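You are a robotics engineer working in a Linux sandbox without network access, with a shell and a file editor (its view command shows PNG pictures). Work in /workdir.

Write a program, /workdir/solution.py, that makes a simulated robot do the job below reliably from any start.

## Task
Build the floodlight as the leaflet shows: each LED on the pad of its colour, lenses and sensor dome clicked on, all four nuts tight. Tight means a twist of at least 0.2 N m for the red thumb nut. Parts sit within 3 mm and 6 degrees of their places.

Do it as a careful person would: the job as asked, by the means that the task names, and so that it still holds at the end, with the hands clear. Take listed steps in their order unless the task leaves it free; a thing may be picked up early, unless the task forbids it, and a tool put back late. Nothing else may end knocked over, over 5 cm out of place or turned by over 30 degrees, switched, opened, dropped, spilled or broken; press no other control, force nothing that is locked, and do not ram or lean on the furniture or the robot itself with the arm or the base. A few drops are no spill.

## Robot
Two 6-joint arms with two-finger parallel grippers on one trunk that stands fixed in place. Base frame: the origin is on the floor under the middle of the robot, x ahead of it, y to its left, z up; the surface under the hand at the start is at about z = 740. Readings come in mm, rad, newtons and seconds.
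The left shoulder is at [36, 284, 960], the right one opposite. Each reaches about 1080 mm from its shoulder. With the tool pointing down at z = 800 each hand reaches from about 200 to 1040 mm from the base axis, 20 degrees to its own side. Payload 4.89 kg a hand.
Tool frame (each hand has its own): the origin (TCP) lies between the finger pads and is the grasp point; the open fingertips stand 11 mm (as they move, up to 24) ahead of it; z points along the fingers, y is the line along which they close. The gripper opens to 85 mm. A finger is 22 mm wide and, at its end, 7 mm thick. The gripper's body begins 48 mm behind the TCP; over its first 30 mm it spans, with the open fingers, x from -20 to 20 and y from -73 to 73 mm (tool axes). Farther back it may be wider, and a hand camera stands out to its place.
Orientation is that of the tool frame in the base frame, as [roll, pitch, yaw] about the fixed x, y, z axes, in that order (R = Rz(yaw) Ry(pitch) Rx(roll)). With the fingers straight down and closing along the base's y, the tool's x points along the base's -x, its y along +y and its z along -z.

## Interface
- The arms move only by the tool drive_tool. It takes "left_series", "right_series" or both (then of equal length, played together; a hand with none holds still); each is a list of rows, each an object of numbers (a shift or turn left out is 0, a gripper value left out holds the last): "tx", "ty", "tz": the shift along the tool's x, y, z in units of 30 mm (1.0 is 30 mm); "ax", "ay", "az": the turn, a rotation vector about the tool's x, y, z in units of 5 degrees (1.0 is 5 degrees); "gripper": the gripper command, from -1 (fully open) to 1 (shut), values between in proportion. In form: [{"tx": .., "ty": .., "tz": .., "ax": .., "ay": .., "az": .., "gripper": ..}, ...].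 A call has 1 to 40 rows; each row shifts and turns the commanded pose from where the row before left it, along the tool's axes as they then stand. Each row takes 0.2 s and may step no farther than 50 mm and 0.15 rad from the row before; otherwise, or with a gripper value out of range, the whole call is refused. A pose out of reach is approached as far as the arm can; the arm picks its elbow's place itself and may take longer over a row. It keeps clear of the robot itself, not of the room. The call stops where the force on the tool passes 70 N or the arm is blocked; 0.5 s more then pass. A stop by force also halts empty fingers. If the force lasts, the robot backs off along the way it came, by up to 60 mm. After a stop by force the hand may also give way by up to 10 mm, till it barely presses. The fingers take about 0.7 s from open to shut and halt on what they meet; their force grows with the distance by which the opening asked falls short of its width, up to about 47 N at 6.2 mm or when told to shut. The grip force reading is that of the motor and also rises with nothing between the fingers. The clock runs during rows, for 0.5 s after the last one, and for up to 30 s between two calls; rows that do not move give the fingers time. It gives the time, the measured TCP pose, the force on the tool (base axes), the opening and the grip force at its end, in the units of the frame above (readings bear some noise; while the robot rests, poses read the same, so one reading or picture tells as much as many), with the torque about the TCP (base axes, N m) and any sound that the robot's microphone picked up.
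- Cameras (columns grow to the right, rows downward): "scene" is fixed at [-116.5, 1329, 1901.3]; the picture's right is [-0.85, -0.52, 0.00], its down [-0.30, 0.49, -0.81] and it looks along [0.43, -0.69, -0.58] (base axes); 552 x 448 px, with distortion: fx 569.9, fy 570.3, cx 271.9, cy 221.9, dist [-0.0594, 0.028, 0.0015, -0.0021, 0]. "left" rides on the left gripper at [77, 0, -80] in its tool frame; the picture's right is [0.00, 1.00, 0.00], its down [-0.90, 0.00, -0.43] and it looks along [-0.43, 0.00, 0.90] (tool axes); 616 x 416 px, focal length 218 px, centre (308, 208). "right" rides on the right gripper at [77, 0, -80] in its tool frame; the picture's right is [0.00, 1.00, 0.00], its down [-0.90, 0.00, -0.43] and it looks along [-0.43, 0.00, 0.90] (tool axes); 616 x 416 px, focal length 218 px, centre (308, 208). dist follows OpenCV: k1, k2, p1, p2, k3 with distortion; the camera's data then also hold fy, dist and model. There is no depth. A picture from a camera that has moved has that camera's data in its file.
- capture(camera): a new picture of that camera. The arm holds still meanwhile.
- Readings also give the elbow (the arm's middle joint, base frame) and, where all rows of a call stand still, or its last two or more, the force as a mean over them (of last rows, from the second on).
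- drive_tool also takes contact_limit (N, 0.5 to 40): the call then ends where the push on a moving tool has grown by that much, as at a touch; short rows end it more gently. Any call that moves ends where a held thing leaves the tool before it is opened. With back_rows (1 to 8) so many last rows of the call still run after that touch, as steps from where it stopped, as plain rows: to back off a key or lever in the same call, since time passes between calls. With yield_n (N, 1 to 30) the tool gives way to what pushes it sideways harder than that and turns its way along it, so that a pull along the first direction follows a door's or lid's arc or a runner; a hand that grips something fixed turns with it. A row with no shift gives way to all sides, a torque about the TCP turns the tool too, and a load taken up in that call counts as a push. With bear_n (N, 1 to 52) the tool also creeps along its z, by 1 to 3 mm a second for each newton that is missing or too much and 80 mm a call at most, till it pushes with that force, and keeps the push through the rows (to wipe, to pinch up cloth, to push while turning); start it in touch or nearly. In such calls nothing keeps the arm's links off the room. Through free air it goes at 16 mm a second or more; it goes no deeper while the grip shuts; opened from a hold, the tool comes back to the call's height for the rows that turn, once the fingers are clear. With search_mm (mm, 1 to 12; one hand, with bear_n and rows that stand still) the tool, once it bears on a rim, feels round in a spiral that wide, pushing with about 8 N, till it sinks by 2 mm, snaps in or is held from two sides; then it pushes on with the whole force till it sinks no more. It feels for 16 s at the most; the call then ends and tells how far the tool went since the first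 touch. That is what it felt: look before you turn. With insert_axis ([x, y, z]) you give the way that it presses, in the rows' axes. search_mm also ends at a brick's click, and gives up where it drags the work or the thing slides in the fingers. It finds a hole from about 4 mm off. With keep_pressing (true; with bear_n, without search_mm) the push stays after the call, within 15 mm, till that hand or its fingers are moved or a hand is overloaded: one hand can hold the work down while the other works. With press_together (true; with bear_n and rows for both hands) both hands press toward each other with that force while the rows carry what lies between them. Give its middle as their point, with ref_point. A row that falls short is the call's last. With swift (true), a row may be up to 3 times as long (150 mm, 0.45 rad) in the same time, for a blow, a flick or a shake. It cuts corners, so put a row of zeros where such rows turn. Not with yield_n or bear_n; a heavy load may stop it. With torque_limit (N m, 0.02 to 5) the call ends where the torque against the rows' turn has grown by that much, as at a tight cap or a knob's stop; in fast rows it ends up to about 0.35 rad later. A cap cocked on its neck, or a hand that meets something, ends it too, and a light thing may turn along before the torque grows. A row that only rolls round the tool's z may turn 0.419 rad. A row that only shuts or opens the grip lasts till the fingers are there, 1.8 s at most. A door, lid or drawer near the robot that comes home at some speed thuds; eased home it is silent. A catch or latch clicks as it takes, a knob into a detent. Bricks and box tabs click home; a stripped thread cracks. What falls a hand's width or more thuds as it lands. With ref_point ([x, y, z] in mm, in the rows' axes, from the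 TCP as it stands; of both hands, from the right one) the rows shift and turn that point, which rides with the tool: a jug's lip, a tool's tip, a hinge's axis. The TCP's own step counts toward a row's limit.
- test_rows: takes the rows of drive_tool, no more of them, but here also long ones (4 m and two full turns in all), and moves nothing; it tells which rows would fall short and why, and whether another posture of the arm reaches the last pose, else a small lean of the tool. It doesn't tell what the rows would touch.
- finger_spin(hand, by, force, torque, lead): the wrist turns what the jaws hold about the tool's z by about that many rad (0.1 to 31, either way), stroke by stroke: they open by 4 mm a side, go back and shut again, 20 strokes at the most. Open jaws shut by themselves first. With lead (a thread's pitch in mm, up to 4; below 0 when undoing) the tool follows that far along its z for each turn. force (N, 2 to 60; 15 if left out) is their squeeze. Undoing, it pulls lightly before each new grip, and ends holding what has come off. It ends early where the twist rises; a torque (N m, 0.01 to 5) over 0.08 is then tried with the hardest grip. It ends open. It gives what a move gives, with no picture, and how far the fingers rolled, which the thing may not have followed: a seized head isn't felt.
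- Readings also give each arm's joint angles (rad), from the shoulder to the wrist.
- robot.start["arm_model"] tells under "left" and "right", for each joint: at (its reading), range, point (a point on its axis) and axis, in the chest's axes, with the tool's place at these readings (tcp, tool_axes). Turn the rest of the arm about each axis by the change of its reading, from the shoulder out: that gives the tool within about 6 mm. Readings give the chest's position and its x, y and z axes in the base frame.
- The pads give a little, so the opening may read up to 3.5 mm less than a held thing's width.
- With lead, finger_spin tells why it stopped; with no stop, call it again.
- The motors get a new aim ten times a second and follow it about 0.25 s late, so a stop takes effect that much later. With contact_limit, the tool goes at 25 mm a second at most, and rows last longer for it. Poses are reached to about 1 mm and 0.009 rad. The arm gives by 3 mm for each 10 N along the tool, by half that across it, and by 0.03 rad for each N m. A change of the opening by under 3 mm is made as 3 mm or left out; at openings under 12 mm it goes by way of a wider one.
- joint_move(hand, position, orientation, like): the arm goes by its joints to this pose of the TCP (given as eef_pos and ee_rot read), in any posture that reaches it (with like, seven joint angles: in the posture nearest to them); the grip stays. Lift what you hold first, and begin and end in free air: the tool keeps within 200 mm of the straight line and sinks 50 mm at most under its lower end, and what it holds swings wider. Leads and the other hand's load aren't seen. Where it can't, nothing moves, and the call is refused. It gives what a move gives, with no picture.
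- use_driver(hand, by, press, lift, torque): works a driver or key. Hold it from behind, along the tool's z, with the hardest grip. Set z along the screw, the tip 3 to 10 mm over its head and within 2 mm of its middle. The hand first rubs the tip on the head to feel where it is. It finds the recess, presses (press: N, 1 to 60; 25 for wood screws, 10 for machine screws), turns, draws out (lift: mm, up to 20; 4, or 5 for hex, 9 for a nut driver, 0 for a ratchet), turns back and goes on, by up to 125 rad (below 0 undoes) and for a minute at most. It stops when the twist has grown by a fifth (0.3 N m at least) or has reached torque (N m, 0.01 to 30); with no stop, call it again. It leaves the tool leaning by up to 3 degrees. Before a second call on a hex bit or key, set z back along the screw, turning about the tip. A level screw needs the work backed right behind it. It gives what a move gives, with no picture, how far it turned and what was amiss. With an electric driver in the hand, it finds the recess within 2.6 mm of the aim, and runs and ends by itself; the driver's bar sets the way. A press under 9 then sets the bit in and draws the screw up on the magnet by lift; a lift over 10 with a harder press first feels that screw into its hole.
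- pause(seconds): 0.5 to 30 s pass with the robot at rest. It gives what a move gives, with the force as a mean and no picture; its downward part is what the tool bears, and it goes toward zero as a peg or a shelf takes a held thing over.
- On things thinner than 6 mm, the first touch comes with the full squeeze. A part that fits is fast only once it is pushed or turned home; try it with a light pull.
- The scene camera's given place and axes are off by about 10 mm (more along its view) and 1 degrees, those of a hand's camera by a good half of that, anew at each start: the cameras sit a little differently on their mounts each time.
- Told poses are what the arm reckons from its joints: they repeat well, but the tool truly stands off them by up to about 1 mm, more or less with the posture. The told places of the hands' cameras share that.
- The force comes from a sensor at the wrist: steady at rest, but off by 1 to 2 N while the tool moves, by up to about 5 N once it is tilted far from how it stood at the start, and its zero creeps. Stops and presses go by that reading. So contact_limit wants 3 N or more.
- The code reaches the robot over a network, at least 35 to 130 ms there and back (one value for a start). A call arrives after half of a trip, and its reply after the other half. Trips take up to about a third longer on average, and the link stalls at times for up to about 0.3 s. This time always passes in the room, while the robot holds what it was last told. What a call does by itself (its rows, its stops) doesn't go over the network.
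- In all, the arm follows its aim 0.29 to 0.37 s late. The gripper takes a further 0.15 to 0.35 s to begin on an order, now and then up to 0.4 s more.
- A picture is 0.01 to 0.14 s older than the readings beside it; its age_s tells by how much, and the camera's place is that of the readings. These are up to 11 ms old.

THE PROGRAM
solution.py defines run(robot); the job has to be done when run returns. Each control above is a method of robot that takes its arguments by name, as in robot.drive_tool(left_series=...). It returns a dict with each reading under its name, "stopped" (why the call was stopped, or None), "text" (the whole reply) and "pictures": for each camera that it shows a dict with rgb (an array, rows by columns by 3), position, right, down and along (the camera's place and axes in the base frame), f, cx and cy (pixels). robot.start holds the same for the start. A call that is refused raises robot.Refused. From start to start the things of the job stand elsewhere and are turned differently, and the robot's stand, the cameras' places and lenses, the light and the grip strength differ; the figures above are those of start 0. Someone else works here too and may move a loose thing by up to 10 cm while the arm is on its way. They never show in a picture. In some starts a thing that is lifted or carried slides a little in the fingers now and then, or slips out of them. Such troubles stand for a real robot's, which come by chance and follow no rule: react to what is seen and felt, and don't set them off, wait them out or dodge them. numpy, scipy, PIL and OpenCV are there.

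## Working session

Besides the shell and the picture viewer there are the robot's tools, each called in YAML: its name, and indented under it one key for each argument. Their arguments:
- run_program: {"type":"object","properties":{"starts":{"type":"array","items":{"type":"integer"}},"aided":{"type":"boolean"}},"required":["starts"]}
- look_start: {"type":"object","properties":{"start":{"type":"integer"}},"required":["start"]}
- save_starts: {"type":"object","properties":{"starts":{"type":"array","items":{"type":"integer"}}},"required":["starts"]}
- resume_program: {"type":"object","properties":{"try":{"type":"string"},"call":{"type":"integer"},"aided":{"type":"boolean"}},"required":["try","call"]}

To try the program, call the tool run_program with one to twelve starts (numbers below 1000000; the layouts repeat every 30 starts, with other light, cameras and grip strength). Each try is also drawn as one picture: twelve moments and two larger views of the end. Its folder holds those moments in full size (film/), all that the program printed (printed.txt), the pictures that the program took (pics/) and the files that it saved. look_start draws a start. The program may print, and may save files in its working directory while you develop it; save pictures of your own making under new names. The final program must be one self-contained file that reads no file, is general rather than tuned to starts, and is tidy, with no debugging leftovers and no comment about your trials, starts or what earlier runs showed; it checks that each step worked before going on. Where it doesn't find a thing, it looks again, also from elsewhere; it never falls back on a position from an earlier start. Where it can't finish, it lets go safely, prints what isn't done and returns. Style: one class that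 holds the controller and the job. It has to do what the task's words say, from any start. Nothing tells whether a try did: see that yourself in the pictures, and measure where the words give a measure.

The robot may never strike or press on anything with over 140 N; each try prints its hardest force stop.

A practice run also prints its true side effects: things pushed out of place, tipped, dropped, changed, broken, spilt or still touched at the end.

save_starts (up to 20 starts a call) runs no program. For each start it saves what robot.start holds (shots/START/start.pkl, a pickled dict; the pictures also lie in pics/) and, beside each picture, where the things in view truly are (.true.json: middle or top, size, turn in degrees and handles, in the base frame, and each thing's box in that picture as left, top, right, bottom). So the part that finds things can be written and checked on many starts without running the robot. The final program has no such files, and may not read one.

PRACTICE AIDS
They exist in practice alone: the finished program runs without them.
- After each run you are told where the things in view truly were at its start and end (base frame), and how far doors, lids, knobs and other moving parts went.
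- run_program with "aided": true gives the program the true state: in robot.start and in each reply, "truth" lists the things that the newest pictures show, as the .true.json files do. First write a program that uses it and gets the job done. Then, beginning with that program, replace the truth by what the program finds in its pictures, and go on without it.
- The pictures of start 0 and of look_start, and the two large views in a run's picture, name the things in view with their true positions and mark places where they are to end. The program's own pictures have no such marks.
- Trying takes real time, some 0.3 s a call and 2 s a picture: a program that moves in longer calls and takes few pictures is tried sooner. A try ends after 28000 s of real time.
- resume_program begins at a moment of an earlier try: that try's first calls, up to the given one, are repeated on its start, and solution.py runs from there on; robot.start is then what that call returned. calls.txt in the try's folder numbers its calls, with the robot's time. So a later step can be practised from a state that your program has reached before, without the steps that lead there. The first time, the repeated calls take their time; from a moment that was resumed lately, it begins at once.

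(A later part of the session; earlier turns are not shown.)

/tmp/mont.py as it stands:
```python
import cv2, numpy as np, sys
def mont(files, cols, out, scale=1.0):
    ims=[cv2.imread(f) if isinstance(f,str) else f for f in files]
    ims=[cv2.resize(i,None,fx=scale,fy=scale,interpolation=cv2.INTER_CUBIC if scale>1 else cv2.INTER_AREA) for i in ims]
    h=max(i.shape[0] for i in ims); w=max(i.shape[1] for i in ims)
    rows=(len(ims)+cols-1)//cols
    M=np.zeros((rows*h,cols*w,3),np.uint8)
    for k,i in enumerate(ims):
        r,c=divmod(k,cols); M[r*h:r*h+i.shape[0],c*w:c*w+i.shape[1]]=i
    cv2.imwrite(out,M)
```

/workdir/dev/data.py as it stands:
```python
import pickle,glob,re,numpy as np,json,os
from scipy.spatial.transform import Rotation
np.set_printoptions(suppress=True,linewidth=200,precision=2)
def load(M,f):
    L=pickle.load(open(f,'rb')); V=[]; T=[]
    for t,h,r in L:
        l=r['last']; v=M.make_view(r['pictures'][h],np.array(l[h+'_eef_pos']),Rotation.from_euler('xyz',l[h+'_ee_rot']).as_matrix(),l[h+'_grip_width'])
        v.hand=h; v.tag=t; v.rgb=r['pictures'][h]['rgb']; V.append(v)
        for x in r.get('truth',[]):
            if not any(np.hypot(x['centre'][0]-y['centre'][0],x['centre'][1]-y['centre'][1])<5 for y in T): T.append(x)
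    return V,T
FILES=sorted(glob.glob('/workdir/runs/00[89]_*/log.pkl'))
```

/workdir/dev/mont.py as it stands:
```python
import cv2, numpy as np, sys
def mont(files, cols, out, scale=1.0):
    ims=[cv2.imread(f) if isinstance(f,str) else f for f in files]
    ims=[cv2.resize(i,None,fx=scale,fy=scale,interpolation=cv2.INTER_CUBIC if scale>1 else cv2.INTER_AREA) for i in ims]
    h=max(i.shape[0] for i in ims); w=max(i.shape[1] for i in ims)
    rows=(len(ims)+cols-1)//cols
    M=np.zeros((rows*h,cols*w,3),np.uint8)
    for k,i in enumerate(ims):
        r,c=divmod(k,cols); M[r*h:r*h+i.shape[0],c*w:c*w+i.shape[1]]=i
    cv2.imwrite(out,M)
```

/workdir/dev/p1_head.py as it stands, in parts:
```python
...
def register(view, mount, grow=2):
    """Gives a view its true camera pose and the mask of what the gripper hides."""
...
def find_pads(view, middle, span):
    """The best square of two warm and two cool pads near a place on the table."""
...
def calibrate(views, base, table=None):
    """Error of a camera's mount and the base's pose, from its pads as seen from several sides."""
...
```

```bash
cd /workdir; cat dev/geo.py; ls runs/009_start32 runs/009_start32/pics | head -30; ls shots/0 shots/0/pics; cat shots/0/pics/*scene*.true.json | head -80; nproc; python3 -c "import numpy,scipy,cv2;print(numpy.__version__,scipy.__version__,cv2.__version__)"
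```

```text
import pickle,numpy as np,cv2
from scipy.spatial.transform import Rotation as Rot
from scipy.optimize import least_squares
from scipy.ndimage import map_coordinates
from mont import *
np.set_printoptions(suppress=True,linewidth=200,precision=3)
def camRP(c):
    C=np.array([c['right'],c['down'],c['along']],float).T
    U,_,V=np.linalg.svd(C); return U@V,np.array(c['position'],float)
def corr(c,d):
    R,p=camRP(c); return R@Rot.from_rotvec(d[3:6]).as_matrix(), p+R@d[:3]
def proj(c,d,P):
    R,p=corr(c,d); q=(np.atleast_2d(P)-p)@R
    return q[:,:2]/q[:,2:]*c['f']+[c['cx'],c['cy']]
def back(c,d,uv,z):
    R,p=corr(c,d); uv=np.atleast_2d(uv); r=np.c_[(uv-[c['cx'],c['cy']])/c['f'],np.ones(len(uv))]@R.T
    return p+r*((z-p[2])/r[:,2])[:,None]
def rect(c,d,cen,z,half,res=0.25):
    n=int(2*half/res); g=(np.arange(n)-(n-1)/2)*res
    Y,X=np.meshgrid(cen[1]-g,cen[0]-g)
    uv=proj(c,d,np.c_[X.ravel(),Y.ravel(),np.full(X.size,z)]).astype(np.float32).reshape(n,n,2)
    return cv2.remap(c['rgb'],uv[...,0],uv[...,1],cv2.INTER_CUBIC)
def vrect(c,d,axis,zr,half,res=0.2):
    """vertical plane through the axis point, facing the camera"""
    R,p=corr(c,d); n=np.array([axis[0]-p[0],axis[1]-p[1]]); n/=np.linalg.norm(n); t=np.array([n[1],-n[0]])
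    a=np.arange(-half,half,res)+res/2; z=np.arange(zr[1],zr[0],-res)-res/2
    A,Z=np.meshgrid(a,z); P=np.c_[axis[0]+A.ravel()*t[0],axis[1]+A.ravel()*t[1],Z.ravel()]
    uv=proj(c,d,P).astype(np.float32).reshape(A.shape+(2,))
    im=cv2.remap(c['rgb'],uv[...,0],uv[...,1],cv2.INTER_CUBIC)
    for zz in range(int(np.ceil(zr[0]/5))*5,int(zr[1]),5):
        v=int((zr[1]-zz)/res); cv2.line(im,(0,v),(14 if zz%10==0 else 7,v),(255,255,0),1)
        if zz%10==0: cv2.putText(im,str(zz),(15,v+4),0,0.35,(255,255,0),1)
    for aa in range(-int(half//5)*5,int(half)+1,5):
        u=int((aa+half)/res); cv2.line(im,(u,0),(u,12 if aa==0 else 6),(255,255,0),1)
    return im[:,:,::-1]
def grid(im,half,res,step=5):
    im=np.ascontiguousarray(im)
    for aa in np.arange(-int(half//step)*step,half+.1,step):
        u=int((aa+half)/res); l=14 if aa==0 else 7
        cv2.line(im,(u,0),(u,l),(255,255,0),1); cv2.line(im,(0,u),(l,u),(255,255,0),1)
    return im[:,:,::-1]
runs/009_start32:
calls.txt
film
film.png
log.pkl
pics
printed.txt
solution.py

runs/009_start32/pics:
000_left.json
000_left.png
000_right.json
000_right.png
000_scene.json
000_scene.png
003_right.json
003_right.png
006_right.json
006_right.png
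008_right.json
008_right.png
010_right.json
010_right.png
013_right.json
013_right.png
015_right.json
015_right.png
018_right.json
018_right.png
shots/0:
pics
start.pkl

shots/0/pics:
000_left.json
000_left.png
000_left.true.json
000_right.json
000_right.png
000_right.true.json
000_scene.json
000_scene.png
000_scene.true.json
{"time_s": 0.0, "things": [{"name": "warm flood led", "centre": [532.0, -12.0, 746.0], "size": [36.0, 36.0, 12.0], "yaw": 114.0, "tilt": 0, "foot_top_z": [740.0, 752.0], "box": [306, 244, 317, 254]}, {"name": "flood reflector", "centre": [831.0, 483.0, 756.0], "size": [50.0, 50.0, 32.0], "yaw": 98.0, "tilt": 0, "foot_top_z": [740.0, 772.0], "box": [134, 294, 151, 310]}, {"name": "cool flood led", "centre": [637.0, 283.0, 746.0], "size": [36.0, 36.0, 12.0], "yaw": -105.0, "tilt": 0, "foot_top_z": [740.0, 752.0], "box": [227, 283, 244, 296]}, {"name": "flood reflector", "centre": [743.0, 453.0, 756.0], "size": [50.0, 50.0, 32.0], "yaw": 120.0, "tilt": 0, "foot_top_z": [740.0, 772.0], "box": [163, 298, 181, 315]}, {"name": "warm flood led", "centre": [422.0, -175.0, 746.0], "size": [36.0, 36.0, 12.0], "yaw": -83.0, "tilt": 0, "foot_top_z": [740.0, 752.0], "box": [355, 230, 369, 240]}, {"name": "flood reflector", "centre": [525.0, 71.0, 756.0], "size": [50.0, 50.0, 32.0], "yaw": -35.0, "tilt": 0, "foot_top_z": [740.0, 772.0], "box": [294, 252, 310, 268]}, {"name": "cool flood led", "centre": [550.0, -102.0, 746.0], "size": [36.0, 36.0, 12.0], "yaw": -117.0, "tilt": 0, "foot_top_z": [740.0, 752.0], "box": [312, 229, 327, 240]}, {"name": "flood reflector", "centre": [506.0, 292.0, 756.0], "size": [50.0, 50.0, 32.0], "yaw": 80.0, "tilt": 0, "foot_top_z": [740.0, 772.0], "box": [263, 295, 279, 311]}, {"name": "floodlight shell", "centre": [813.0, 237.0, 763.0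], "size": [168.0, 168.0, 46.0], "yaw": -68.0, "tilt": 0, "foot_top_z": [740.0, 786.0], "box": [165, 235, 230, 284]}, {"name": "floodlight front", "centre": [795.0, -215.0, 748.0], "size": [172.0, 172.0, 17.0], "yaw": -90.0, "tilt": 0, "foot_top_z": [740.0, 757.0], "box": [244, 187, 305, 218]}, {"name": "flood lens", "centre": [637.0, -250.0, 745.0], "size": [50.0, 50.0, 11.0], "yaw": 28.0, "tilt": 0, "foot_top_z": [740.0, 751.0], "box": [310, 202, 323, 211]}, {"name": "red thumb nut", "centre": [615.0, 375.0, 747.0], "size": [26.0, 26.0, 14.0], "yaw": 108.0, "tilt": 0, "foot_top_z": [740.0, 754.0], "box": [220, 306, 229, 314]}, {"name": "flood lens", "centre": [430.0, -109.0, 745.0], "size": [50.0, 50.0, 11.0], "yaw": 87.0, "tilt": 0, "foot_top_z": [740.0, 751.0], "box": [344, 238, 360, 249]}, {"name": "red thumb nut", "centre": [602.0, 209.0, 747.0], "size": [26.0, 26.0, 14.0], "yaw": -15.0, "tilt": 0, "foot_top_z": [740.0, 754.0], "box": [254, 275, 263, 283]}, {"name": "flood lens", "centre": [750.0, -371.0, 745.0], "size": [50.0, 50.0, 11.0], "yaw": -92.0, "tilt": 0, "foot_top_z": [740.0, 751.0]}, {"name": "flood lens", "centre": [500.0, -246.0, 745.0], "size": [50.0, 50.0, 11.0], "yaw": -90.0, "tilt": 0, "foot_top_z": [740.0, 751.0], "box": [344, 213, 357, 223]}]}2
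2.3.5 1.16.1 4.12.0
```

View /workdir/dev/m.png

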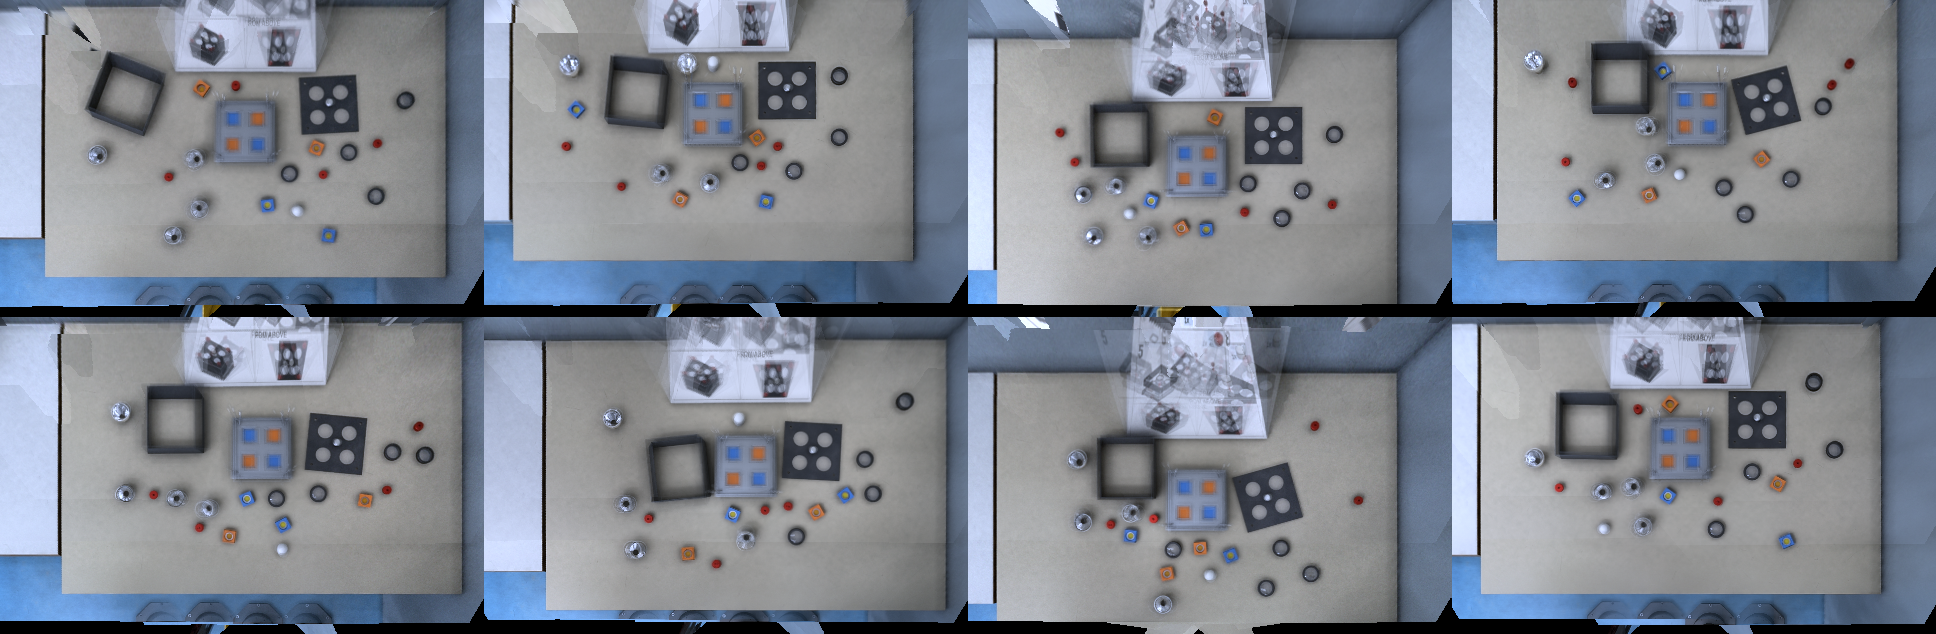

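View /workdir/start0/pics/000_scene.png

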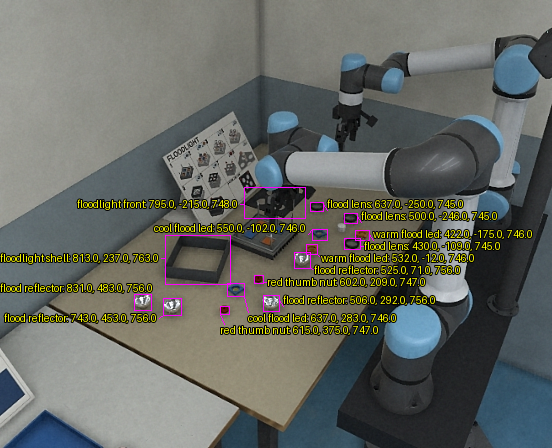

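```bash
cd /workdir; cat dev/cal0.py | head -60; python3 - <<'E'
import pickle,numpy as np,sys
sys.path.insert(0,'dev')
from data import *
import p1_head as M
print(pickle.load(open('dev/D0.pkl','rb')))
V,T=load(M,'runs/004_start0/log.pkl')
print([(v.hand,v.tag) for v in V])
b=max(filter(None,(M.find_pads(M.register(v,np.zeros(6),12),np.array([750,0,740.]),300) for v in V)),key=lambda a:a.score)
print(b)
for h in ('left','right'):
    c=M.calibrate([v for v in V if v.hand==h],b,740); print(c and (c.place,c.yaw,c.mount,c.pads))
E
cat runs/005_start0/solution.py | sed -n '/^def run/,$p'; cat runs/006_start0/solution.py | sed -n '/^def run/,$p'
```

```text
from geo import *
L=pickle.load(open('../runs/004_start0/log.pkl','rb'))
def padcent(c,d,P0,z):
    out=[]
    for k,P in enumerate(P0):
        res=0.25; half=27
        im=rect(c,d,P,z,half,res).astype(float)
        uv=proj(c,d,[P[0],P[1],z])[0]
        if not(25<uv[0]<590 and 25<uv[1]<235): continue
        s=(im[...,0]-im[...,2]); 
        s=s*np.sign(s[90:126,90:126].mean())
        hi=np.median(s[90:126,90:126]); lo=np.median(s[:8])
        m=(s>(hi+lo)/2).astype(np.uint8)
        n,lab,st,ce=cv2.connectedComponentsWithStats(m); j=lab[108,108]
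        if j==0: continue
        x=P[0]+half-(ce[j][1]+.5)*res; y=P[1]+half-(ce[j][0]+.5)*res
        out.append((k,proj(c,d,[x,y,z])[0],np.sqrt(st[j,4])*res))
    return out
D={}
for h in ('right','left'):
    C=[r['pictures'][h] for t,hh,r in L if hh==h][:18]
    d=np.zeros(6); P0=np.array([[705+a*35,8+b*35] for a in (-1,1) for b in (-1,1)],float); z=765
    for it in range(3):
        obs=[padcent(c,d,P0,z) for c in C]
        def f(v):
            P=np.c_[v[6:14].reshape(4,2),np.full(4,v[14])]
            return np.concatenate([proj(c,v[:6],P[k])[0]-uv for c,o in zip(C,obs) for k,uv,_ in o])
        s=least_squares(f,np.r_[d,P0.ravel(),z],loss='soft_l1',f_scale=0.3,x_scale='jac')
        d=s.x[:6]; P0=s.x[6:14].reshape(4,2); z=s.x[14]
    print(h,d[:3],np.degrees(d[3:]),P0.ravel(),z,np.sqrt(np.mean(s.fun**2)))
    i=0
    for o in obs:
        print('  ',s.fun[i:i+2*len(o)].round(1),np.round([a[2] for a in o],1)); i+=2*len(o)
    D[h]=d
pickle.dump(D,open('D0.pkl','wb'))
c=L[11][2]['pictures']['right']
cv2.imwrite('m.png',rect(c,D['right'],P0.mean(0),z,100,0.2)[:,:,::-1])
{'right': array([ 5.2 ,  1.14, -2.45, -0.01,  0.  , -0.  ]), 'left': array([-6.81,  1.09, -0.58, -0.01,  0.01,  0.  ])}
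def run(robot):
    x=X(robot); h='right'
    # servo test
    x.move(h,[400,-300,800],down())
    for k in range(3): 
        r=x.drive(h,[{}]); print('zero',r['right_eef_pos'],r['right_ee_rot'])
    for k in range(4): 
        r=x.drive(h,[dict(tx=0.3/30)]); print('0.3',r['right_eef_pos'],r['right_ee_rot'])
    for k in range(4): 
        r=x.drive(h,[dict(ty=(-1)**k)]); print('30',r['right_eef_pos'],r['right_ee_rot'])
    tip={}
    for w in (85,62,50,36,26,14,0):
        x.move(h,[400,-300,772],down()); x.grip(h,w); x.cap(h,'fing%d'%w)
        r=x.drive(h,[dict(tz=1/30)]*26,contact_limit=4)
        r2=robot.pause(seconds=0.5); x.last=r2
        print('touch',w,r2['right_grip_width'],r['right_eef_pos'],r['right_force'],r2['right_eef_pos'],r2['right_force'],r['stopped'])
        tip[w]=r2['right_eef_pos'][2]-740
    print(r['text'])
    x.move(h,[400,-300,850],down()); x.grip(h,70)
    S=np.array([520,-60,930.])
    parts=[('led',[532,-12],24,36,6),('refl',[525,71],90,50,24),('lens',[500,-246],90,50,5),('dome',[497,-169],90,26,10),('nut',[786,-453],0,26,8)]
    for name,p,yw,w,zg in parts:
        R=down(np.radians(yw)); z=740+zg+tip[w]
        x.move('left',[S[0],S[1]+250,S[2]+50],down(-np.pi/2,1.126))
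        x.move(h,p+[860],R); x.grip(h,min(85,w+16)); x.cap(h,name+'_hi')
        x.move(h,p+[800],R); x.cap(h,name+'_mid')
        x.move(h,p+[z],R); x.cap(h,name+'_open'); r=x.grip(h,w-10); x.cap(h,name+'_shut')
        x.move(h,p+[860],R); x.move(h,S,down(np.pi/2)); x.cap(h,name+'_held')
        zc=S[2]-(z-740)+6
        x.move('left',[S[0],S[1]+50,zc+35],down(-np.pi/2,1.126)); x.drive('left',[{}]); x.cap('left',name+'_side')
        x.move('left',[S[0],S[1]+65,zc-25],down(-np.pi/2,1.8)); x.drive('left',[{}]); x.cap('left',name+'_below')
        x.move('left',[S[0],S[1]+250,S[2]+50],down(-np.pi/2,1.126))
        x.move(h,p+[860],R); x.move(h,p+[z+0.5],R); x.grip(h,min(85,w+16)); x.move(h,p+[880],R)
    x.grip(h,0)
    x.move(h,[700,-100,880],down()); x.move(h,[700,-95,790],down())
    x.cap(h,'push0')
    r=x.drive(h,[dict(ty=1/30)]*30,contact_limit=15); print('push',r['right_eef_pos'],r['right_force'],r['stopped'])
    x.move(h,[700,-95,790],down()); x.cap(h,'push1')
    x.move(h,[700,-100,880],down())
    x.save()
def run(robot):
    x=X(robot); h='right'
    x.move('left',[450,400,1050],down())
    x.move(h,[720,-100,900],down())
    def show(tag,r): print(tag,r['right_eef_pos'],(np.array(Rot.from_matrix(x.pose(h)[1]@down().T).as_rotvec())*1000).round(0))
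    show('0',x.last)
    for st in (0.5,1,2):
        for k in range(5): show('x%.1f'%st,x.drive(h,[dict(tx=st/30)]))
        show('back',x.drive(h,[dict(tx=-5*st/30)]))
    for k in range(5):
        show('updown',x.drive(h,[dict(tz=-0.3),dict(tz=0.3)]))
    for k in range(5):
        show('updown slow',x.drive(h,[dict(tz=-0.3),{},{}]+[dict(tz=0.3/9)]*9))
    for k in range(6):
        show('down 2',x.drive(h,[dict(tz=2/30)]))
    for k in range(4):
        show('down 6 cl',x.drive(h,[dict(tz=2/30)]*3,contact_limit=5))
    for k in range(4):
        show('rot .3',x.drive(h,[dict(az=0.06)]))
    x.move(h,[720,-200,900],down())
    x.move(h,[786,-400,900],down(-np.pi/2,0.3)); x.cap(h,'wall')
    x.move(h,[786,-400,830],down(-np.pi/2,0.6)); x.cap(h,'wall')
    x.move(h,[786,-453,800],down(-np.pi/2,0.3)); x.cap(h,'nut')
    x.move(h,[786,-400,830],down(-np.pi/2,0.6))
    x.move(h,[760,-215,860],down(0,0.3));x.cap(h,'front')
    x.move(h,[795,-215,800],down(0,0));x.cap(h,'front')
    x.move(h,[795,-215,830],down(np.pi/2,0));x.cap(h,'front')
    x.move(h,[795,-215,1000],down(0))
    x.move(h,[450,-330,1050],down())
    h='left'
    x.move(h,[813,237,900],down(0.38));x.cap(h,'shell')
    x.move(h,[813,237,860],down(0.38+np.pi/2));x.cap(h,'shell')
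    x.move(h,[602,209,860],down(0));x.cap(h,'nut')
    x.move(h,[602,209,775],down(0));x.cap(h,'nut')
    x.move(h,[602,209,900],down(0))
    x.move(h,[610,230,800],down(0,0.6));x.cap(h,'nut')
    x.move(h,[602,209,900],down(0))
    x.save()Traceback (most recent call last):
  File "<stdin>", line 6, in <module>
  File "/workdir/dev/data.py", line 7, in load
    l=r['last']; v=M.make_view(r['pictures'][h],np.array(l[h+'_eef_pos']),Rotation.from_euler('xyz',l[h+'_ee_rot']).as_matrix(),l[h+'_grip_width'])
      ~^^^^^^^^
KeyError: 'last'
```

```bash
cd /workdir; python3 - <<'E'
import json,glob
for s in (0,):
    T=[]
    for f in glob.glob(f'shots/{s}/pics/*.true.json'):
        for t in json.load(open(f))['things']:
            if not any(t['centre']==u['centre'] for u in T): T.append(t)
    for t in sorted(T,key=lambda t:t['name']): print(t['name'],t['centre'],t['yaw'])
E
cat runs/005_start0/calls.txt | head -30
```

```text
cool flood led [637.0, 283.0, 746.0] -105.0
cool flood led [550.0, -102.0, 746.0] -117.0
flood lens [637.0, -250.0, 745.0] 28.0
flood lens [430.0, -109.0, 745.0] 87.0
flood lens [750.0, -371.0, 745.0] -92.0
flood lens [500.0, -246.0, 745.0] -90.0
flood reflector [831.0, 483.0, 756.0] 98.0
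flood reflector [743.0, 453.0, 756.0] 120.0
flood reflector [525.0, 71.0, 756.0] -35.0
flood reflector [506.0, 292.0, 756.0] 80.0
floodlight front [795.0, -215.0, 748.0] -90.0
floodlight shell [813.0, 237.0, 763.0] -68.0
red thumb nut [615.0, 375.0, 747.0] 108.0
red thumb nut [602.0, 209.0, 747.0] -15.0
warm flood led [532.0, -12.0, 746.0] 114.0
warm flood led [422.0, -175.0, 746.0] -83.0
1 2.1 s drive_tool
2 3.1 s drive_tool
3 4.1 s drive_tool
4 5.0 s drive_tool
5 6.0 s drive_tool
6 6.9 s drive_tool
7 7.9 s drive_tool
8 8.9 s drive_tool
9 9.8 s drive_tool
10 10.8 s drive_tool
11 11.8 s drive_tool
12 12.7 s drive_tool
13 13.7 s drive_tool
14 14.6 s drive_tool
15 14.7 s capture
16 20.1 s drive_tool
17 21.1 s pause
18 22.1 s drive_tool
19 23.4 s drive_tool
20 23.5 s capture
21 27.3 s drive_tool
22 28.4 s pause
23 29.3 s drive_tool
24 30.7 s drive_tool
25 30.8 s capture
26 34.0 s drive_tool
27 35.1 s pause
28 36.0 s drive_tool
29 37.6 s drive_tool
30 37.7 s capture
```

```bash
cd /workdir; cat > dev/lib1.py <<'E'
import numpy as np, pickle
np.set_printoptions(suppress=True,precision=2,linewidth=200)
from scipy.spatial.transform import Rotation as Rot
def down(yaw=0.0, pitch=0.0):
    return Rot.from_euler('z',yaw).as_matrix()@Rot.from_euler('y',-pitch).as_matrix()@np.diag([-1.,1.,-1.])
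def tipl(w): return np.sqrt(53.7**2-(w/2-7)**2)-29.4
class X:
    def __init__(s,robot):
        s.r=robot; s.last=robot.start; s.log=[]; s.aim={h:s.pose(h) for h in('left','right')}
    def pose(s,h):
        return np.array(s.last[h+'_eef_pos'],float), Rot.from_euler('xyz',s.last[h+'_ee_rot']).as_matrix()
    def rows(s,h,p1,R1,step=45,rstep=0.14):
        p,R=s.aim[h]
        rv=Rot.from_matrix(R.T@R1).as_rotvec()
        n=int(max(1,np.ceil(np.linalg.norm(p1-p)/step),np.ceil(np.linalg.norm(rv)/rstep)))
        rows=[]
        for k in range(n):
            Rk=R@Rot.from_rotvec(rv*k/n).as_matrix()
            t=Rk.T@(p1-p)/n/30; a=np.degrees(rv/n)/5
            rows.append(dict(zip(('tx','ty','tz','ax','ay','az'),map(float,np.r_[t,a]))))
        return rows
    def drive(s,h,rows,**kw):
        s.last=s.r.drive_tool(**{h+'_series':rows},**kw)
        return s.last
    def sync(s,h): s.aim[h]=s.pose(h)
    def move(s,h,p,R=None,step=45,**kw):
        p=np.array(p,float); R=s.aim[h][1] if R is None else R
        rows=s.rows(h,p,R,step=step)
        while rows:
            r=s.drive(h,rows[:40],**kw); rows=rows[40:]
            if r['stopped']: break
        q,Q=s.pose(h)
        if r['stopped'] or np.abs(q-p).max()>1.2:
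            print('  move',h,np.round(p,1),'->',q,'F',r[h+'_force'],r['stopped'],'t',r['time_s']); s.sync(h)
        else: s.aim[h]=(p+0.4*(q-p),R@Rot.from_rotvec(0.4*Rot.from_matrix(R.T@Q).as_rotvec()).as_matrix())
        return r
    def show(s,h,tag,txt=False):
        r=s.last; print(tag,r[h+'_eef_pos'],'F',r[h+'_force'],'T',r[h+'_ft_torque'],'w',r[h+'_grip_width'],r['stopped'],{k:v for k,v in r.items() if 'sound' in k})
        if txt: print('   TEXT',[l for l in r['text'].split('\n') if not l.startswith(('left_','right_','chest','time','truth'))][:6])
    def grip(s,h,w):
        return s.drive(h,[dict(gripper=float(1-2*w/85))])
    def cap(s,c,tag=''):
        r=dict(s.r.capture(camera=c)); r['last']={k:v for k,v in s.last.items() if k not in('pictures','truth')}
        s.log.append((tag,c,r)); return r
    def save(s): pickle.dump(s.log,open('log.pkl','wb'))
    def pick(s,h,p,yaw,w,zt,name=''):
        R=down(np.radians(yaw)); z=740+zt+tipl(w)
        s.move(h,[*s.aim[h][0][:2],max(900,s.aim[h][0][2])]); s.move(h,[*p,900],R); s.grip(h,min(85,w+14)); s.move(h,[*p,z],R); s.grip(h,max(0,w-10))
        s.move(h,[*p,900],R); s.cap(h,'held '+name)
        return z-740
E
cat dev/lib1.py > solution.py; cat >> solution.py <<'E'
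B=np.array([700,15.])
def run(robot):
    x=X(robot); x.move('left',[430,400,1050],down())
    h='right'
    print([k for k in robot.start])
    def put(pad,z0,dz,off,name,w,yaw=0,drop=None):
        p=B+pad+off
        x.move(h,[*p,900],down(np.radians(yaw))); x.cap(h,'over '+name); x.move(h,[*p,z0+dz+10])
        x.cap(h,'near '+name)
        x.move(h,[*p,z0+dz-3],step=1,contact_limit=4); x.show(h,name+' expect z %.1f'%(z0+dz),True)
        return p
    def leave(p,w,name):
        x.grip(h,w+8); x.show(h,' open',True); x.move(h,[*p,900]); x.cap(h,'after '+name)
    dz=x.pick(h,[550,-102],-117+90,36,5.5,'led'); p=put([36,36],770,dz,[0,0],'led',36); leave(p,36,'led')
    dz=x.pick(h,[532,-12],114-90,36,5.5,'led'); p=put([36,-36],770,dz,[2,0],'led',36); leave(p,36,'led')
    dz=x.pick(h,[422,-175],7,36,5.5,'led'); p=put([-36,36],770,dz,[0,3],'led',36,yaw=3); leave(p,36,'led')
    x.move(h,[430,-350,1050],down()); h='left'
    dz=x.pick(h,[637,283],-15,36,5.5,'led'); p=put([-36,-36],770,dz,[0,0],'led',36); leave(p,36,'led')
    for q,pad,off in (([831,483],[36,36],[0,0]),([743,453],[36,-36],[1.5,0]),([525,71],[-36,36],[0,2.5]),([506,292],[-36,-36],[0,0])):
        dz=x.pick(h,q,0,50,22,'refl'); p=put(pad,774,dz,off,'refl',50); leave(p,50,'refl')
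    x.move(h,[*B,900]); x.cap(h,'all refl')
    x.move(h,[430,400,1050],down()); h='right'; x.move(h,[600,-200,950])
    x.save()
E
```

```text
(no output)
```

run_program:
  starts: [0]
  aided: true

```text
start 0: the program ran to its end; ended at 163 s after 126 calls; force stops 0; side effects: none; picture: runs/010_start0/film.png
truly, at the start (base frame, mm): warm flood led middle [532.0, -12.0, 746.0], turned 114.0 degrees; flood reflector middle [831.0, 483.0, 756.0], turned 98.0 degrees; cool flood led middle [637.0, 283.0, 746.0], turned -105.0 degrees; flood reflector middle [743.0, 453.0, 756.0], turned 120.0 degrees; warm flood led middle [422.0, -175.0, 746.0], turned -83.0 degrees; flood reflector middle [525.0, 71.0, 756.0], turned -35.0 degrees; cool flood led middle [550.0, -102.0, 746.0], turned -117.0 degrees; flood reflector middle [506.0, 292.0, 756.0], turned 80.0 degrees; floodlight shell middle [813.0, 237.0, 763.0], turned -68.0 degrees; floodlight front middle [795.0, -215.0, 748.0], turned -90.0 degrees; flood lens middle [637.0, -250.0, 745.0], turned 28.0 degrees; red thumb nut middle [615.0, 375.0, 747.0], turned 108.0 degrees; flood lens middle [430.0, -109.0, 745.0], turned 87.0 degrees; red thumb nut middle [602.0, 209.0, 747.0], turned -15.0 degrees; flood lens middle [750.0, -371.0, 745.0], turned -92.0 degrees; flood lens middle [500.0, -246.0, 745.0], turned -90.0 degrees
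truly, at the end (base frame, mm): warm flood led middle [738.0, -21.0, 778.0], turned 92.0 degrees; flood reflector middle [737.0, 51.0, 791.0], turned 99.0 degrees; cool flood led middle [664.0, -21.0, 776.0], turned -90.0 degrees; flood reflector middle [814.0, 481.0, 756.0], turned 120.0 degrees; warm flood led middle [664.0, 59.0, 778.0], turned -90.0 degrees; flood reflector middle [663.0, 57.0, 793.0], turned -38.0 degrees; cool flood led middle [736.0, 51.0, 776.0], turned -90.0 degrees; flood reflector middle [664.0, -21.0, 791.0], turned 83.0 degrees; floodlight shell middle [813.0, 237.0, 763.0], turned -68.0 degrees; floodlight front middle [795.0, -215.0, 748.0], turned -90.0 degrees; flood lens middle [637.0, -250.0, 745.0], turned 28.0 degrees; red thumb nut middle [615.0, 375.0, 747.0], turned 108.0 degrees; flood lens middle [430.0, -109.0, 745.0], turned 87.0 degrees; red thumb nut middle [602.0, 209.0, 747.0], turned -15.0 degrees; flood lens middle [750.0, -371.0, 745.0], turned -92.0 degrees; red thumb nut middle [786.0, -453.0, 747.0], turned 96.0 degrees
0.3] T [-0.02, 0.02, 0.0] w 58.8 None {}
   TEXT ["left joints allow a turn about the tool's z of: [3.316, -2.618]"]
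  move left [743. 453. 900.] -> [744.7 453.1 901.1] F [0.1, 0.0, 0.2] None t 104.2
  move left [737.5 -21.  900. ] -> [735.8 -21.7 899.2] F [0.2, -0.1, 0.1] None t 112.9
refl expect z 817.2 [737.5, -21.0, 814.2] F [-0.3, -0.3, 0.4] T [0.04, -0.04, 0.0] w 40.9 None {}
   TEXT ["left joints allow a turn about the tool's z of: [3.316, -2.618]"]
 open [737.5, -21.0, 814.2] F [-0.4, -0.2, 0.4] T [0.03, -0.05, 0.0] w 58.5 None {}
   TEXT ["left joints allow a turn about the tool's z of: [3.316, -2.618]"]
  move left [664.   53.5 814.2] -> [663.8  53.5 821. ] F [0.1, -0.3, 1.0] stopped in row 12 (left hand): the force on the tool changed by as much as was asked; the commanded pose now lies on the row's line, as far along as the tool got t 135.5
refl expect z 817.2 [663.8, 53.5, 821.0] F [0.1, -0.3, 1.0] T [0.06, 0.0, 0.01] w 49.6 stopped in row 12 (left hand): the force on the tool changed by as much as was asked; the commanded pose now lies on the row's line, as far along as the tool got {}
   TEXT ["left joints allow a turn about the tool's z of: [3.316, -2.618]", "stopped in row 12 (left hand): the force on the tool changed by as much as was asked; the commanded pose now lies on the row's line, as far along as the tool got"]
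 open [663.9, 53.5, 820.8] F [-0.4, -0.3, 0.4] T [0.05, -0.05, 0.01] w 58.5 None {}
   TEXT ["left joints allow a turn about the tool's z of: [3.316, -2.618]"]
  move left [506. 292. 900.] -> [507.4 292.7 899.8] F [0.1, -0.3, 0.1] None t 141.3
  move left [664.  -21.  814.2] -> [664.3 -20.7 823.5] F [-0.3, 0.2, 0.2] stopped in row 9 (left hand): the force on the tool changed by as much as was asked; the commanded pose now lies on the row's line, as far along as the tool got t 153.7
refl expect z 817.2 [664.3, -20.7, 823.5] F [-0.3, 0.2, 0.2] T [-0.05, -0.02, 0.0] w 49.3 stopped in row 9 (left hand): the force on the tool changed by as much as was asked; the commanded pose now lies on the row's line, as far along as the tool got {}
   TEXT ["left joints allow a turn about the tool's z of: [3.491, -2.618]", "stopped in row 9 (left hand): the force on the tool changed by as much as was asked; the commanded pose now lies on the row's line, as far along as the tool got"]
 open [664.4, -20.7, 823.5] F [-0.3, -0.1, 0.1] T [-0.01, -0.05, 0.0] w 58.0 None {}
   TEXT ["left joints allow a turn about the tool's z of: [3.491, -2.618]"]
```

```bash
cd /workdir; cut -c1-170 runs/010_start0/printed.txt | grep -v TEXT; python3 - <<'E'
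import pickle,sys,cv2
sys.path.insert(0,'dev')
from mont import mont
L=pickle.load(open('runs/010_start0/log.pkl','rb'))
ims=[]
for t,h,r in L:
    if t.startswith(('near','after')):
        im=r['pictures'][h]['rgb'][30:330,158:458,::-1].copy(); cv2.putText(im,t,(3,15),0,0.5,(0,255,255),1); ims.append(im)
mont(ims,6,'dev/m.png')
print(L[0][2]['last']['text'])
E
```

```text
['stopped', 'text', 'time_s', 'left_eef_pos', 'left_ee_rot', 'left_force', 'left_ft_torque', 'left_grip_width', 'left_grip_force', 'left_joint angles', 'left_elbow', 'rig
  move right [736.   51.  795.7] -> [735.6  50.7 799.1] F [0.5, 0.0, 1.1] stopped in row 14 (right hand): the force on the tool changed by as much as was asked; the comma
led expect z 798.7 [735.6, 50.7, 799.1] F [0.5, 0.0, 1.1] T [-0.03, 0.05, 0.01] w 36.1 stopped in row 14 (right hand): the force on the tool changed by as much as was ask
 open [735.6, 50.8, 799.1] F [0.1, 0.3, 0.5] T [-0.04, 0.03, 0.0] w 44.5 None {}
  move right [738.  -21.  795.7] -> [738.8 -20.7 803.3] F [0.4, 0.7, 0.9] stopped in row 11 (right hand): the force on the tool changed by as much as was asked; the comma
led expect z 798.7 [738.8, -20.7, 803.3] F [0.4, 0.7, 0.9] T [-0.07, 0.01, 0.01] w 36.1 stopped in row 11 (right hand): the force on the tool changed by as much as was as
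 open [738.8, -20.7, 803.3] F [0.6, 0.5, 0.4] T [-0.06, 0.06, 0.02] w 44.5 None {}
  move right [738. -21. 900.] -> [736.7 -21.7 900. ] F [0.1, 0.4, 0.1] None t 37.4
  move right [664.   54.  795.7] -> [664.   54.3 802.2] F [0.2, 0.4, 0.6] stopped in row 11 (right hand): the force on the tool changed by as much as was asked; the comma
led expect z 798.7 [664.0, 54.3, 802.2] F [0.2, 0.4, 0.6] T [-0.04, 0.03, 0.0] w 36.1 stopped in row 11 (right hand): the force on the tool changed by as much as was aske
 open [664.0, 54.3, 802.2] F [0.1, 0.4, 0.5] T [-0.05, 0.01, 0.0] w 44.5 None {}
  move left [664.  -21.  795.7] -> [664.2 -21.1 799. ] F [0.2, -0.2, 0.7] stopped in row 14 (left hand): the force on the tool changed by as much as was asked; the comman
led expect z 798.7 [664.2, -21.1, 799.0] F [0.2, -0.2, 0.7] T [0.04, 0.0, 0.0] w 36.1 stopped in row 14 (left hand): the force on the tool changed by as much as was asked
 open [664.2, -21.1, 799.0] F [0.1, 0.0, 0.3] T [0.0, 0.01, 0.0] w 44.5 None {}
  move left [831. 483. 900.] -> [832.3 483.  899.9] F [-0.2, -0.2, 0.0] None t 85.1
  move left [736.  51. 900.] -> [734.4  51.1 898.1] F [0.2, 0.3, 0.3] None t 94.7
  move left [736.   51.  814.2] -> [736.4  50.5 824.5] F [0.4, -0.3, 1.5] stopped in row 8 (left hand): the force on the tool changed by as much as was asked; the command
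refl expect z 817.2 [736.4, 50.5, 824.5] F [0.4, -0.3, 1.5] T [0.02, 0.04, 0.01] w 48.7 stopped in row 8 (left hand): the force on the tool changed by as much as was aske
 open [736.4, 50.5, 824.5] F [0.2, 0.0, 0.3] T [-0.02, 0.02, 0.0] w 58.8 None {}
  move left [743. 453. 900.] -> [744.7 453.1 901.1] F [0.1, 0.0, 0.2] None t 104.2
  move left [737.5 -21.  900. ] -> [735.8 -21.7 899.2] F [0.2, -0.1, 0.1] None t 112.9
refl expect z 817.2 [737.5, -21.0, 814.2] F [-0.3, -0.3, 0.4] T [0.04, -0.04, 0.0] w 40.9 None {}
 open [737.5, -21.0, 814.2] F [-0.4, -0.2, 0.4] T [0.03, -0.05, 0.0] w 58.5 None {}
  move left [664.   53.5 814.2] -> [663.8  53.5 821. ] F [0.1, -0.3, 1.0] stopped in row 12 (left hand): the force on the tool changed by as much as was asked; the comman
refl expect z 817.2 [663.8, 53.5, 821.0] F [0.1, -0.3, 1.0] T [0.06, 0.0, 0.01] w 49.6 stopped in row 12 (left hand): the force on the tool changed by as much as was aske
 open [663.9, 53.5, 820.8] F [-0.4, -0.3, 0.4] T [0.05, -0.05, 0.01] w 58.5 None {}
  move left [506. 292. 900.] -> [507.4 292.7 899.8] F [0.1, -0.3, 0.1] None t 141.3
  move left [664.  -21.  814.2] -> [664.3 -20.7 823.5] F [-0.3, 0.2, 0.2] stopped in row 9 (left hand): the force on the tool changed by as much as was asked; the command
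refl expect z 817.2 [664.3, -20.7, 823.5] F [-0.3, 0.2, 0.2] T [-0.05, -0.02, 0.0] w 49.3 stopped in row 9 (left hand): the force on the tool changed by as much as was as
 open [664.4, -20.7, 823.5] F [-0.3, -0.1, 0.1] T [-0.01, -0.05, 0.0] w 58.0 None {}
time_s: 10.3
left_eef_pos: [430.3, 400.3, 1050.0]
left_ee_rot: [3.141, 0.0, 3.141]
left_force: [-0.1, -0.6, -0.2]
left_ft_torque: [0.09, 0.0, 0.0]
left_grip_width: 85.1
left_grip_force: 0.0
left_joint angles: [-0.318, -0.337, 0.0, 2.084, 1.749, 1.571, -0.318]
left_elbow: [-71.2, 370.0, 1361.0]
right_eef_pos: [549.8, -102.2, 899.9]
right_ee_rot: [3.14, -0.003, 2.668]
right_force: [-0.3, -0.2, -0.3]
right_ft_torque: [0.04, -0.05, 0.0]
right_grip_width: 36.1
right_grip_force: 43.1
right_joint angles: [0.342, 0.342, 0.0, 1.819, 2.159, 1.567, 0.815]
right_elbow: [192.0, -365.0, 1360.0]
right joints allow a turn about the tool's z of: [2.094, -3.84]
chest position: [-0.2, 0.2, 959.9]
chest axes: [[1.0, 0.0, 0.0001], [0.0, 1.0, 0.0], [-0.0001, 0.0, 1.0]]
```

View /workdir/dev/m.png

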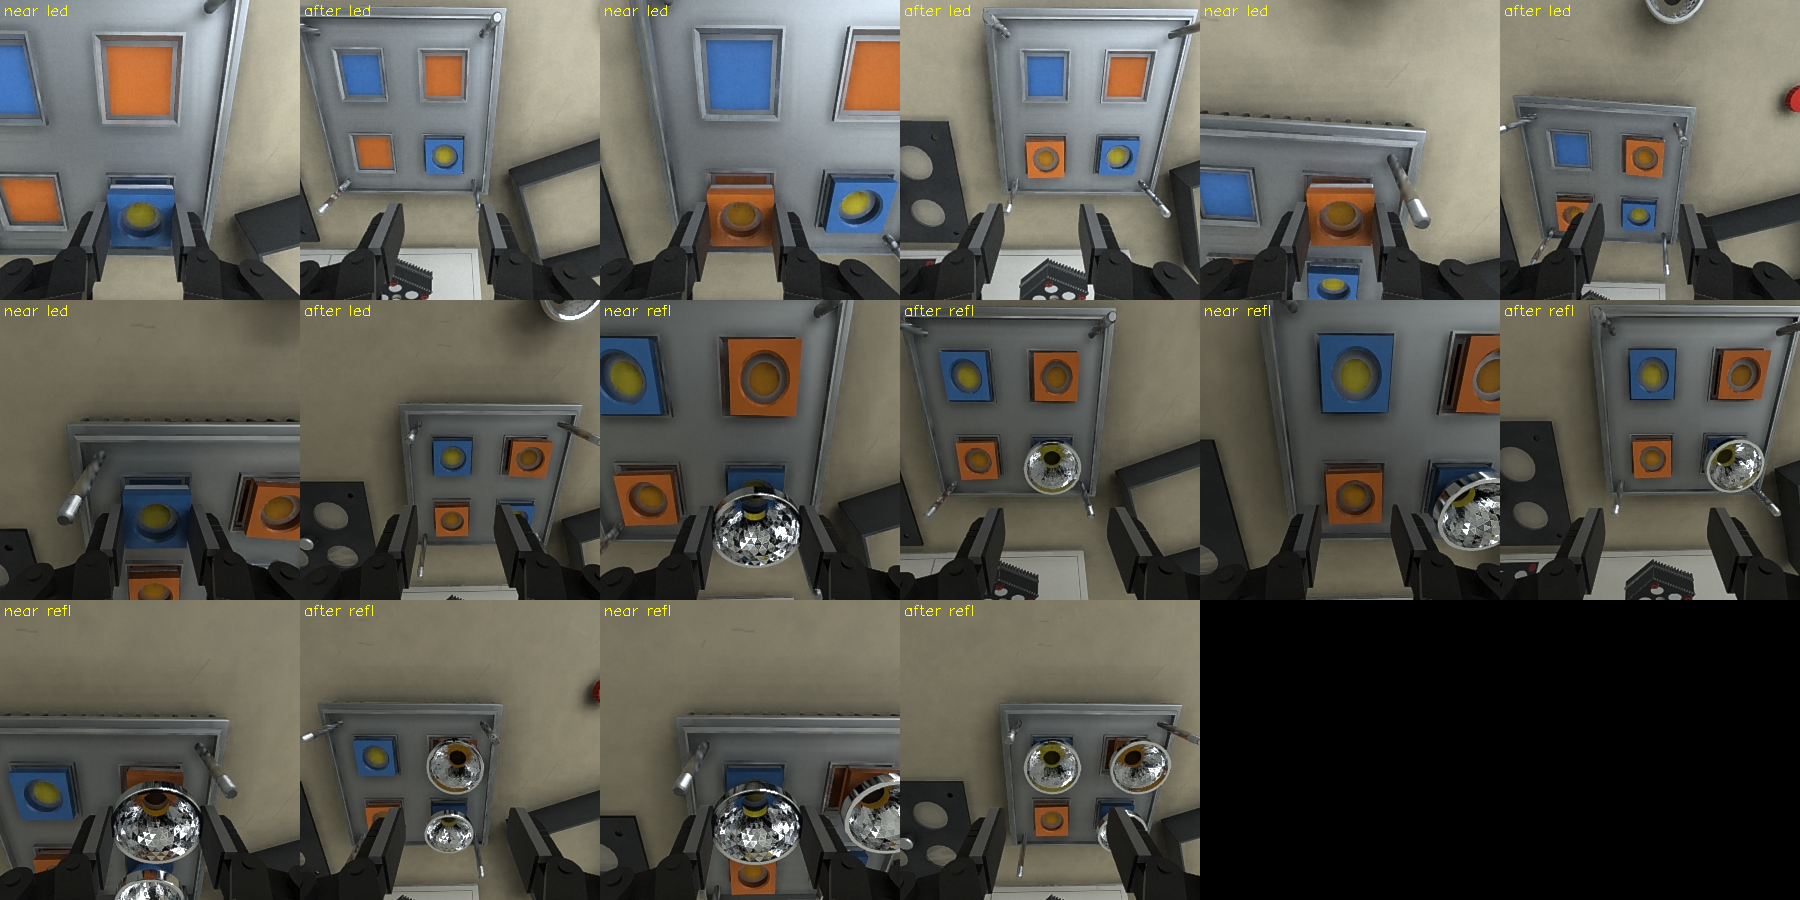

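```bash
cd /workdir; cut -c1-150 runs/006_start0/printed.txt | head -50; cat dev/lib1.py > solution.py; cat >> solution.py <<'E'
def run(robot):
    x=X(robot); x.move('left',[430,400,1050],down()); h='right'
    rng=np.random.default_rng(0)
    def go(p,R,step=45,zero=0,**kw):
        p=np.array(p,float); rows=x.rows(h,p,R,step=step)+[{}]*zero; x.drive(h,rows,**kw); x.aim[h]=(p,R)
        q,Q=x.pose(h); return np.r_[q-p,Rot.from_matrix(Q@R.T).as_rotvec()*1000]
    E={}
    for k in range(14):
        p=np.array([rng.uniform(450,800),rng.uniform(-300,50),930]); R=down(rng.uniform(-1.5,1.5))
        o=[('long',go(p,R)),('zero',go(p,R,zero=3)),('down60',go(p-[0,0,60],R)),('down10',go(p-[0,0,70],R,step=5)),('up3down3',(go(p-[0,0,67],R),go(p-[0,0,70],R))[1]),
           ('slow',go(p-[0,0,80],R,step=1,contact_limit=5)),('side2',go(p-[2,0,80],R)),('side.5',go(p-[2.5,0,80],R)),('up',go(p,R))]
        for n,e in o: E.setdefault(n,[]).append(e)
    for n,e in E.items(): print(n,'mean',np.mean(e,0),'sd',np.std(e,0))
    np.save('E.npy',np.array(list(E.values())))
E
```

```text
0 [720.4, -100.0, 900.0] [-2.  4.  1.]
x0.5 [720.3, -100.1, 900.0] [-1.  0. -2.]
x0.5 [719.1, -99.7, 900.3] [-1.  0. -2.]
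x0.5 [719.1, -99.7, 900.2] [-1.  0. -2.]
x0.5 [718.3, -100.4, 900.1] [-1.  0. -2.]
x0.5 [718.3, -100.4, 900.0] [-1.  0. -2.]
back [720.4, -100.1, 899.7] [-1.  0. -2.]
x1.0 [719.2, -99.7, 899.8] [-1.  0. -2.]
x1.0 [718.3, -100.2, 900.1] [-1.  0. -2.]
x1.0 [717.8, -99.4, 899.9] [-1.  0. -2.]
x1.0 [717.0, -100.0, 899.9] [-1.  0. -2.]
x1.0 [715.5, -99.7, 900.2] [-1.  0. -2.]
back [720.4, -100.0, 900.1] [-1.  0. -2.]
x2.0 [718.5, -99.9, 900.0] [-1.  0. -2.]
x2.0 [716.3, -99.6, 900.0] [-1.  0. -2.]
x2.0 [714.0, -99.9, 900.0] [-1.  0. -2.]
x2.0 [712.6, -99.3, 900.1] [-1.  0. -2.]
x2.0 [710.4, -99.6, 900.1] [-1.  0. -2.]
back [719.9, -99.8, 900.1] [-1.  0. -2.]
updown [720.0, -99.9, 900.5] [-1.  0. -2.]
updown [720.0, -99.8, 900.2] [-1.  0. -2.]
updown [720.0, -99.8, 900.4] [-1.  0. -2.]
updown [720.0, -99.9, 900.4] [-1.  0. -2.]
updown [720.1, -99.9, 900.1] [-1.  0. -2.]
updown slow [720.1, -99.9, 900.3] [-1.  0. -2.]
updown slow [720.1, -99.9, 900.3] [-1.  0. -2.]
updown slow [720.1, -100.0, 900.1] [-1.  0. -2.]
updown slow [720.1, -100.1, 900.4] [-1.  0. -2.]
updown slow [720.2, -100.1, 900.2] [-1.  0. -2.]
down 2 [720.4, -99.9, 898.3] [-1.  0. -2.]
down 2 [720.5, -100.0, 896.1] [-1.  0. -2.]
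down 2 [720.6, -99.7, 894.0] [-1.  0. -2.]
down 2 [720.6, -100.1, 892.1] [-1.  0. -2.]
down 2 [720.4, -99.9, 890.1] [-1.  0. -2.]
down 2 [720.3, -100.0, 888.0] [-1.  0. -2.]
down 6 cl [720.2, -100.2, 882.1] [-1.  0. -2.]
down 6 cl [720.4, -99.9, 876.4] [-1.  0. -2.]
down 6 cl [720.1, -100.1, 870.2] [-1.  0. -2.]
down 6 cl [720.5, -100.2, 864.4] [-1.  0. -2.]
rot .3 [720.4, -100.3, 864.4] [-1.  0. -2.]
rot .3 [720.4, -100.3, 864.4] [  0.  -0. -11.]
rot .3 [720.4, -100.3, 864.4] [  0.  -0. -20.]
rot .3 [720.4, -100.3, 864.4] [  0.  -0. -20.]
```

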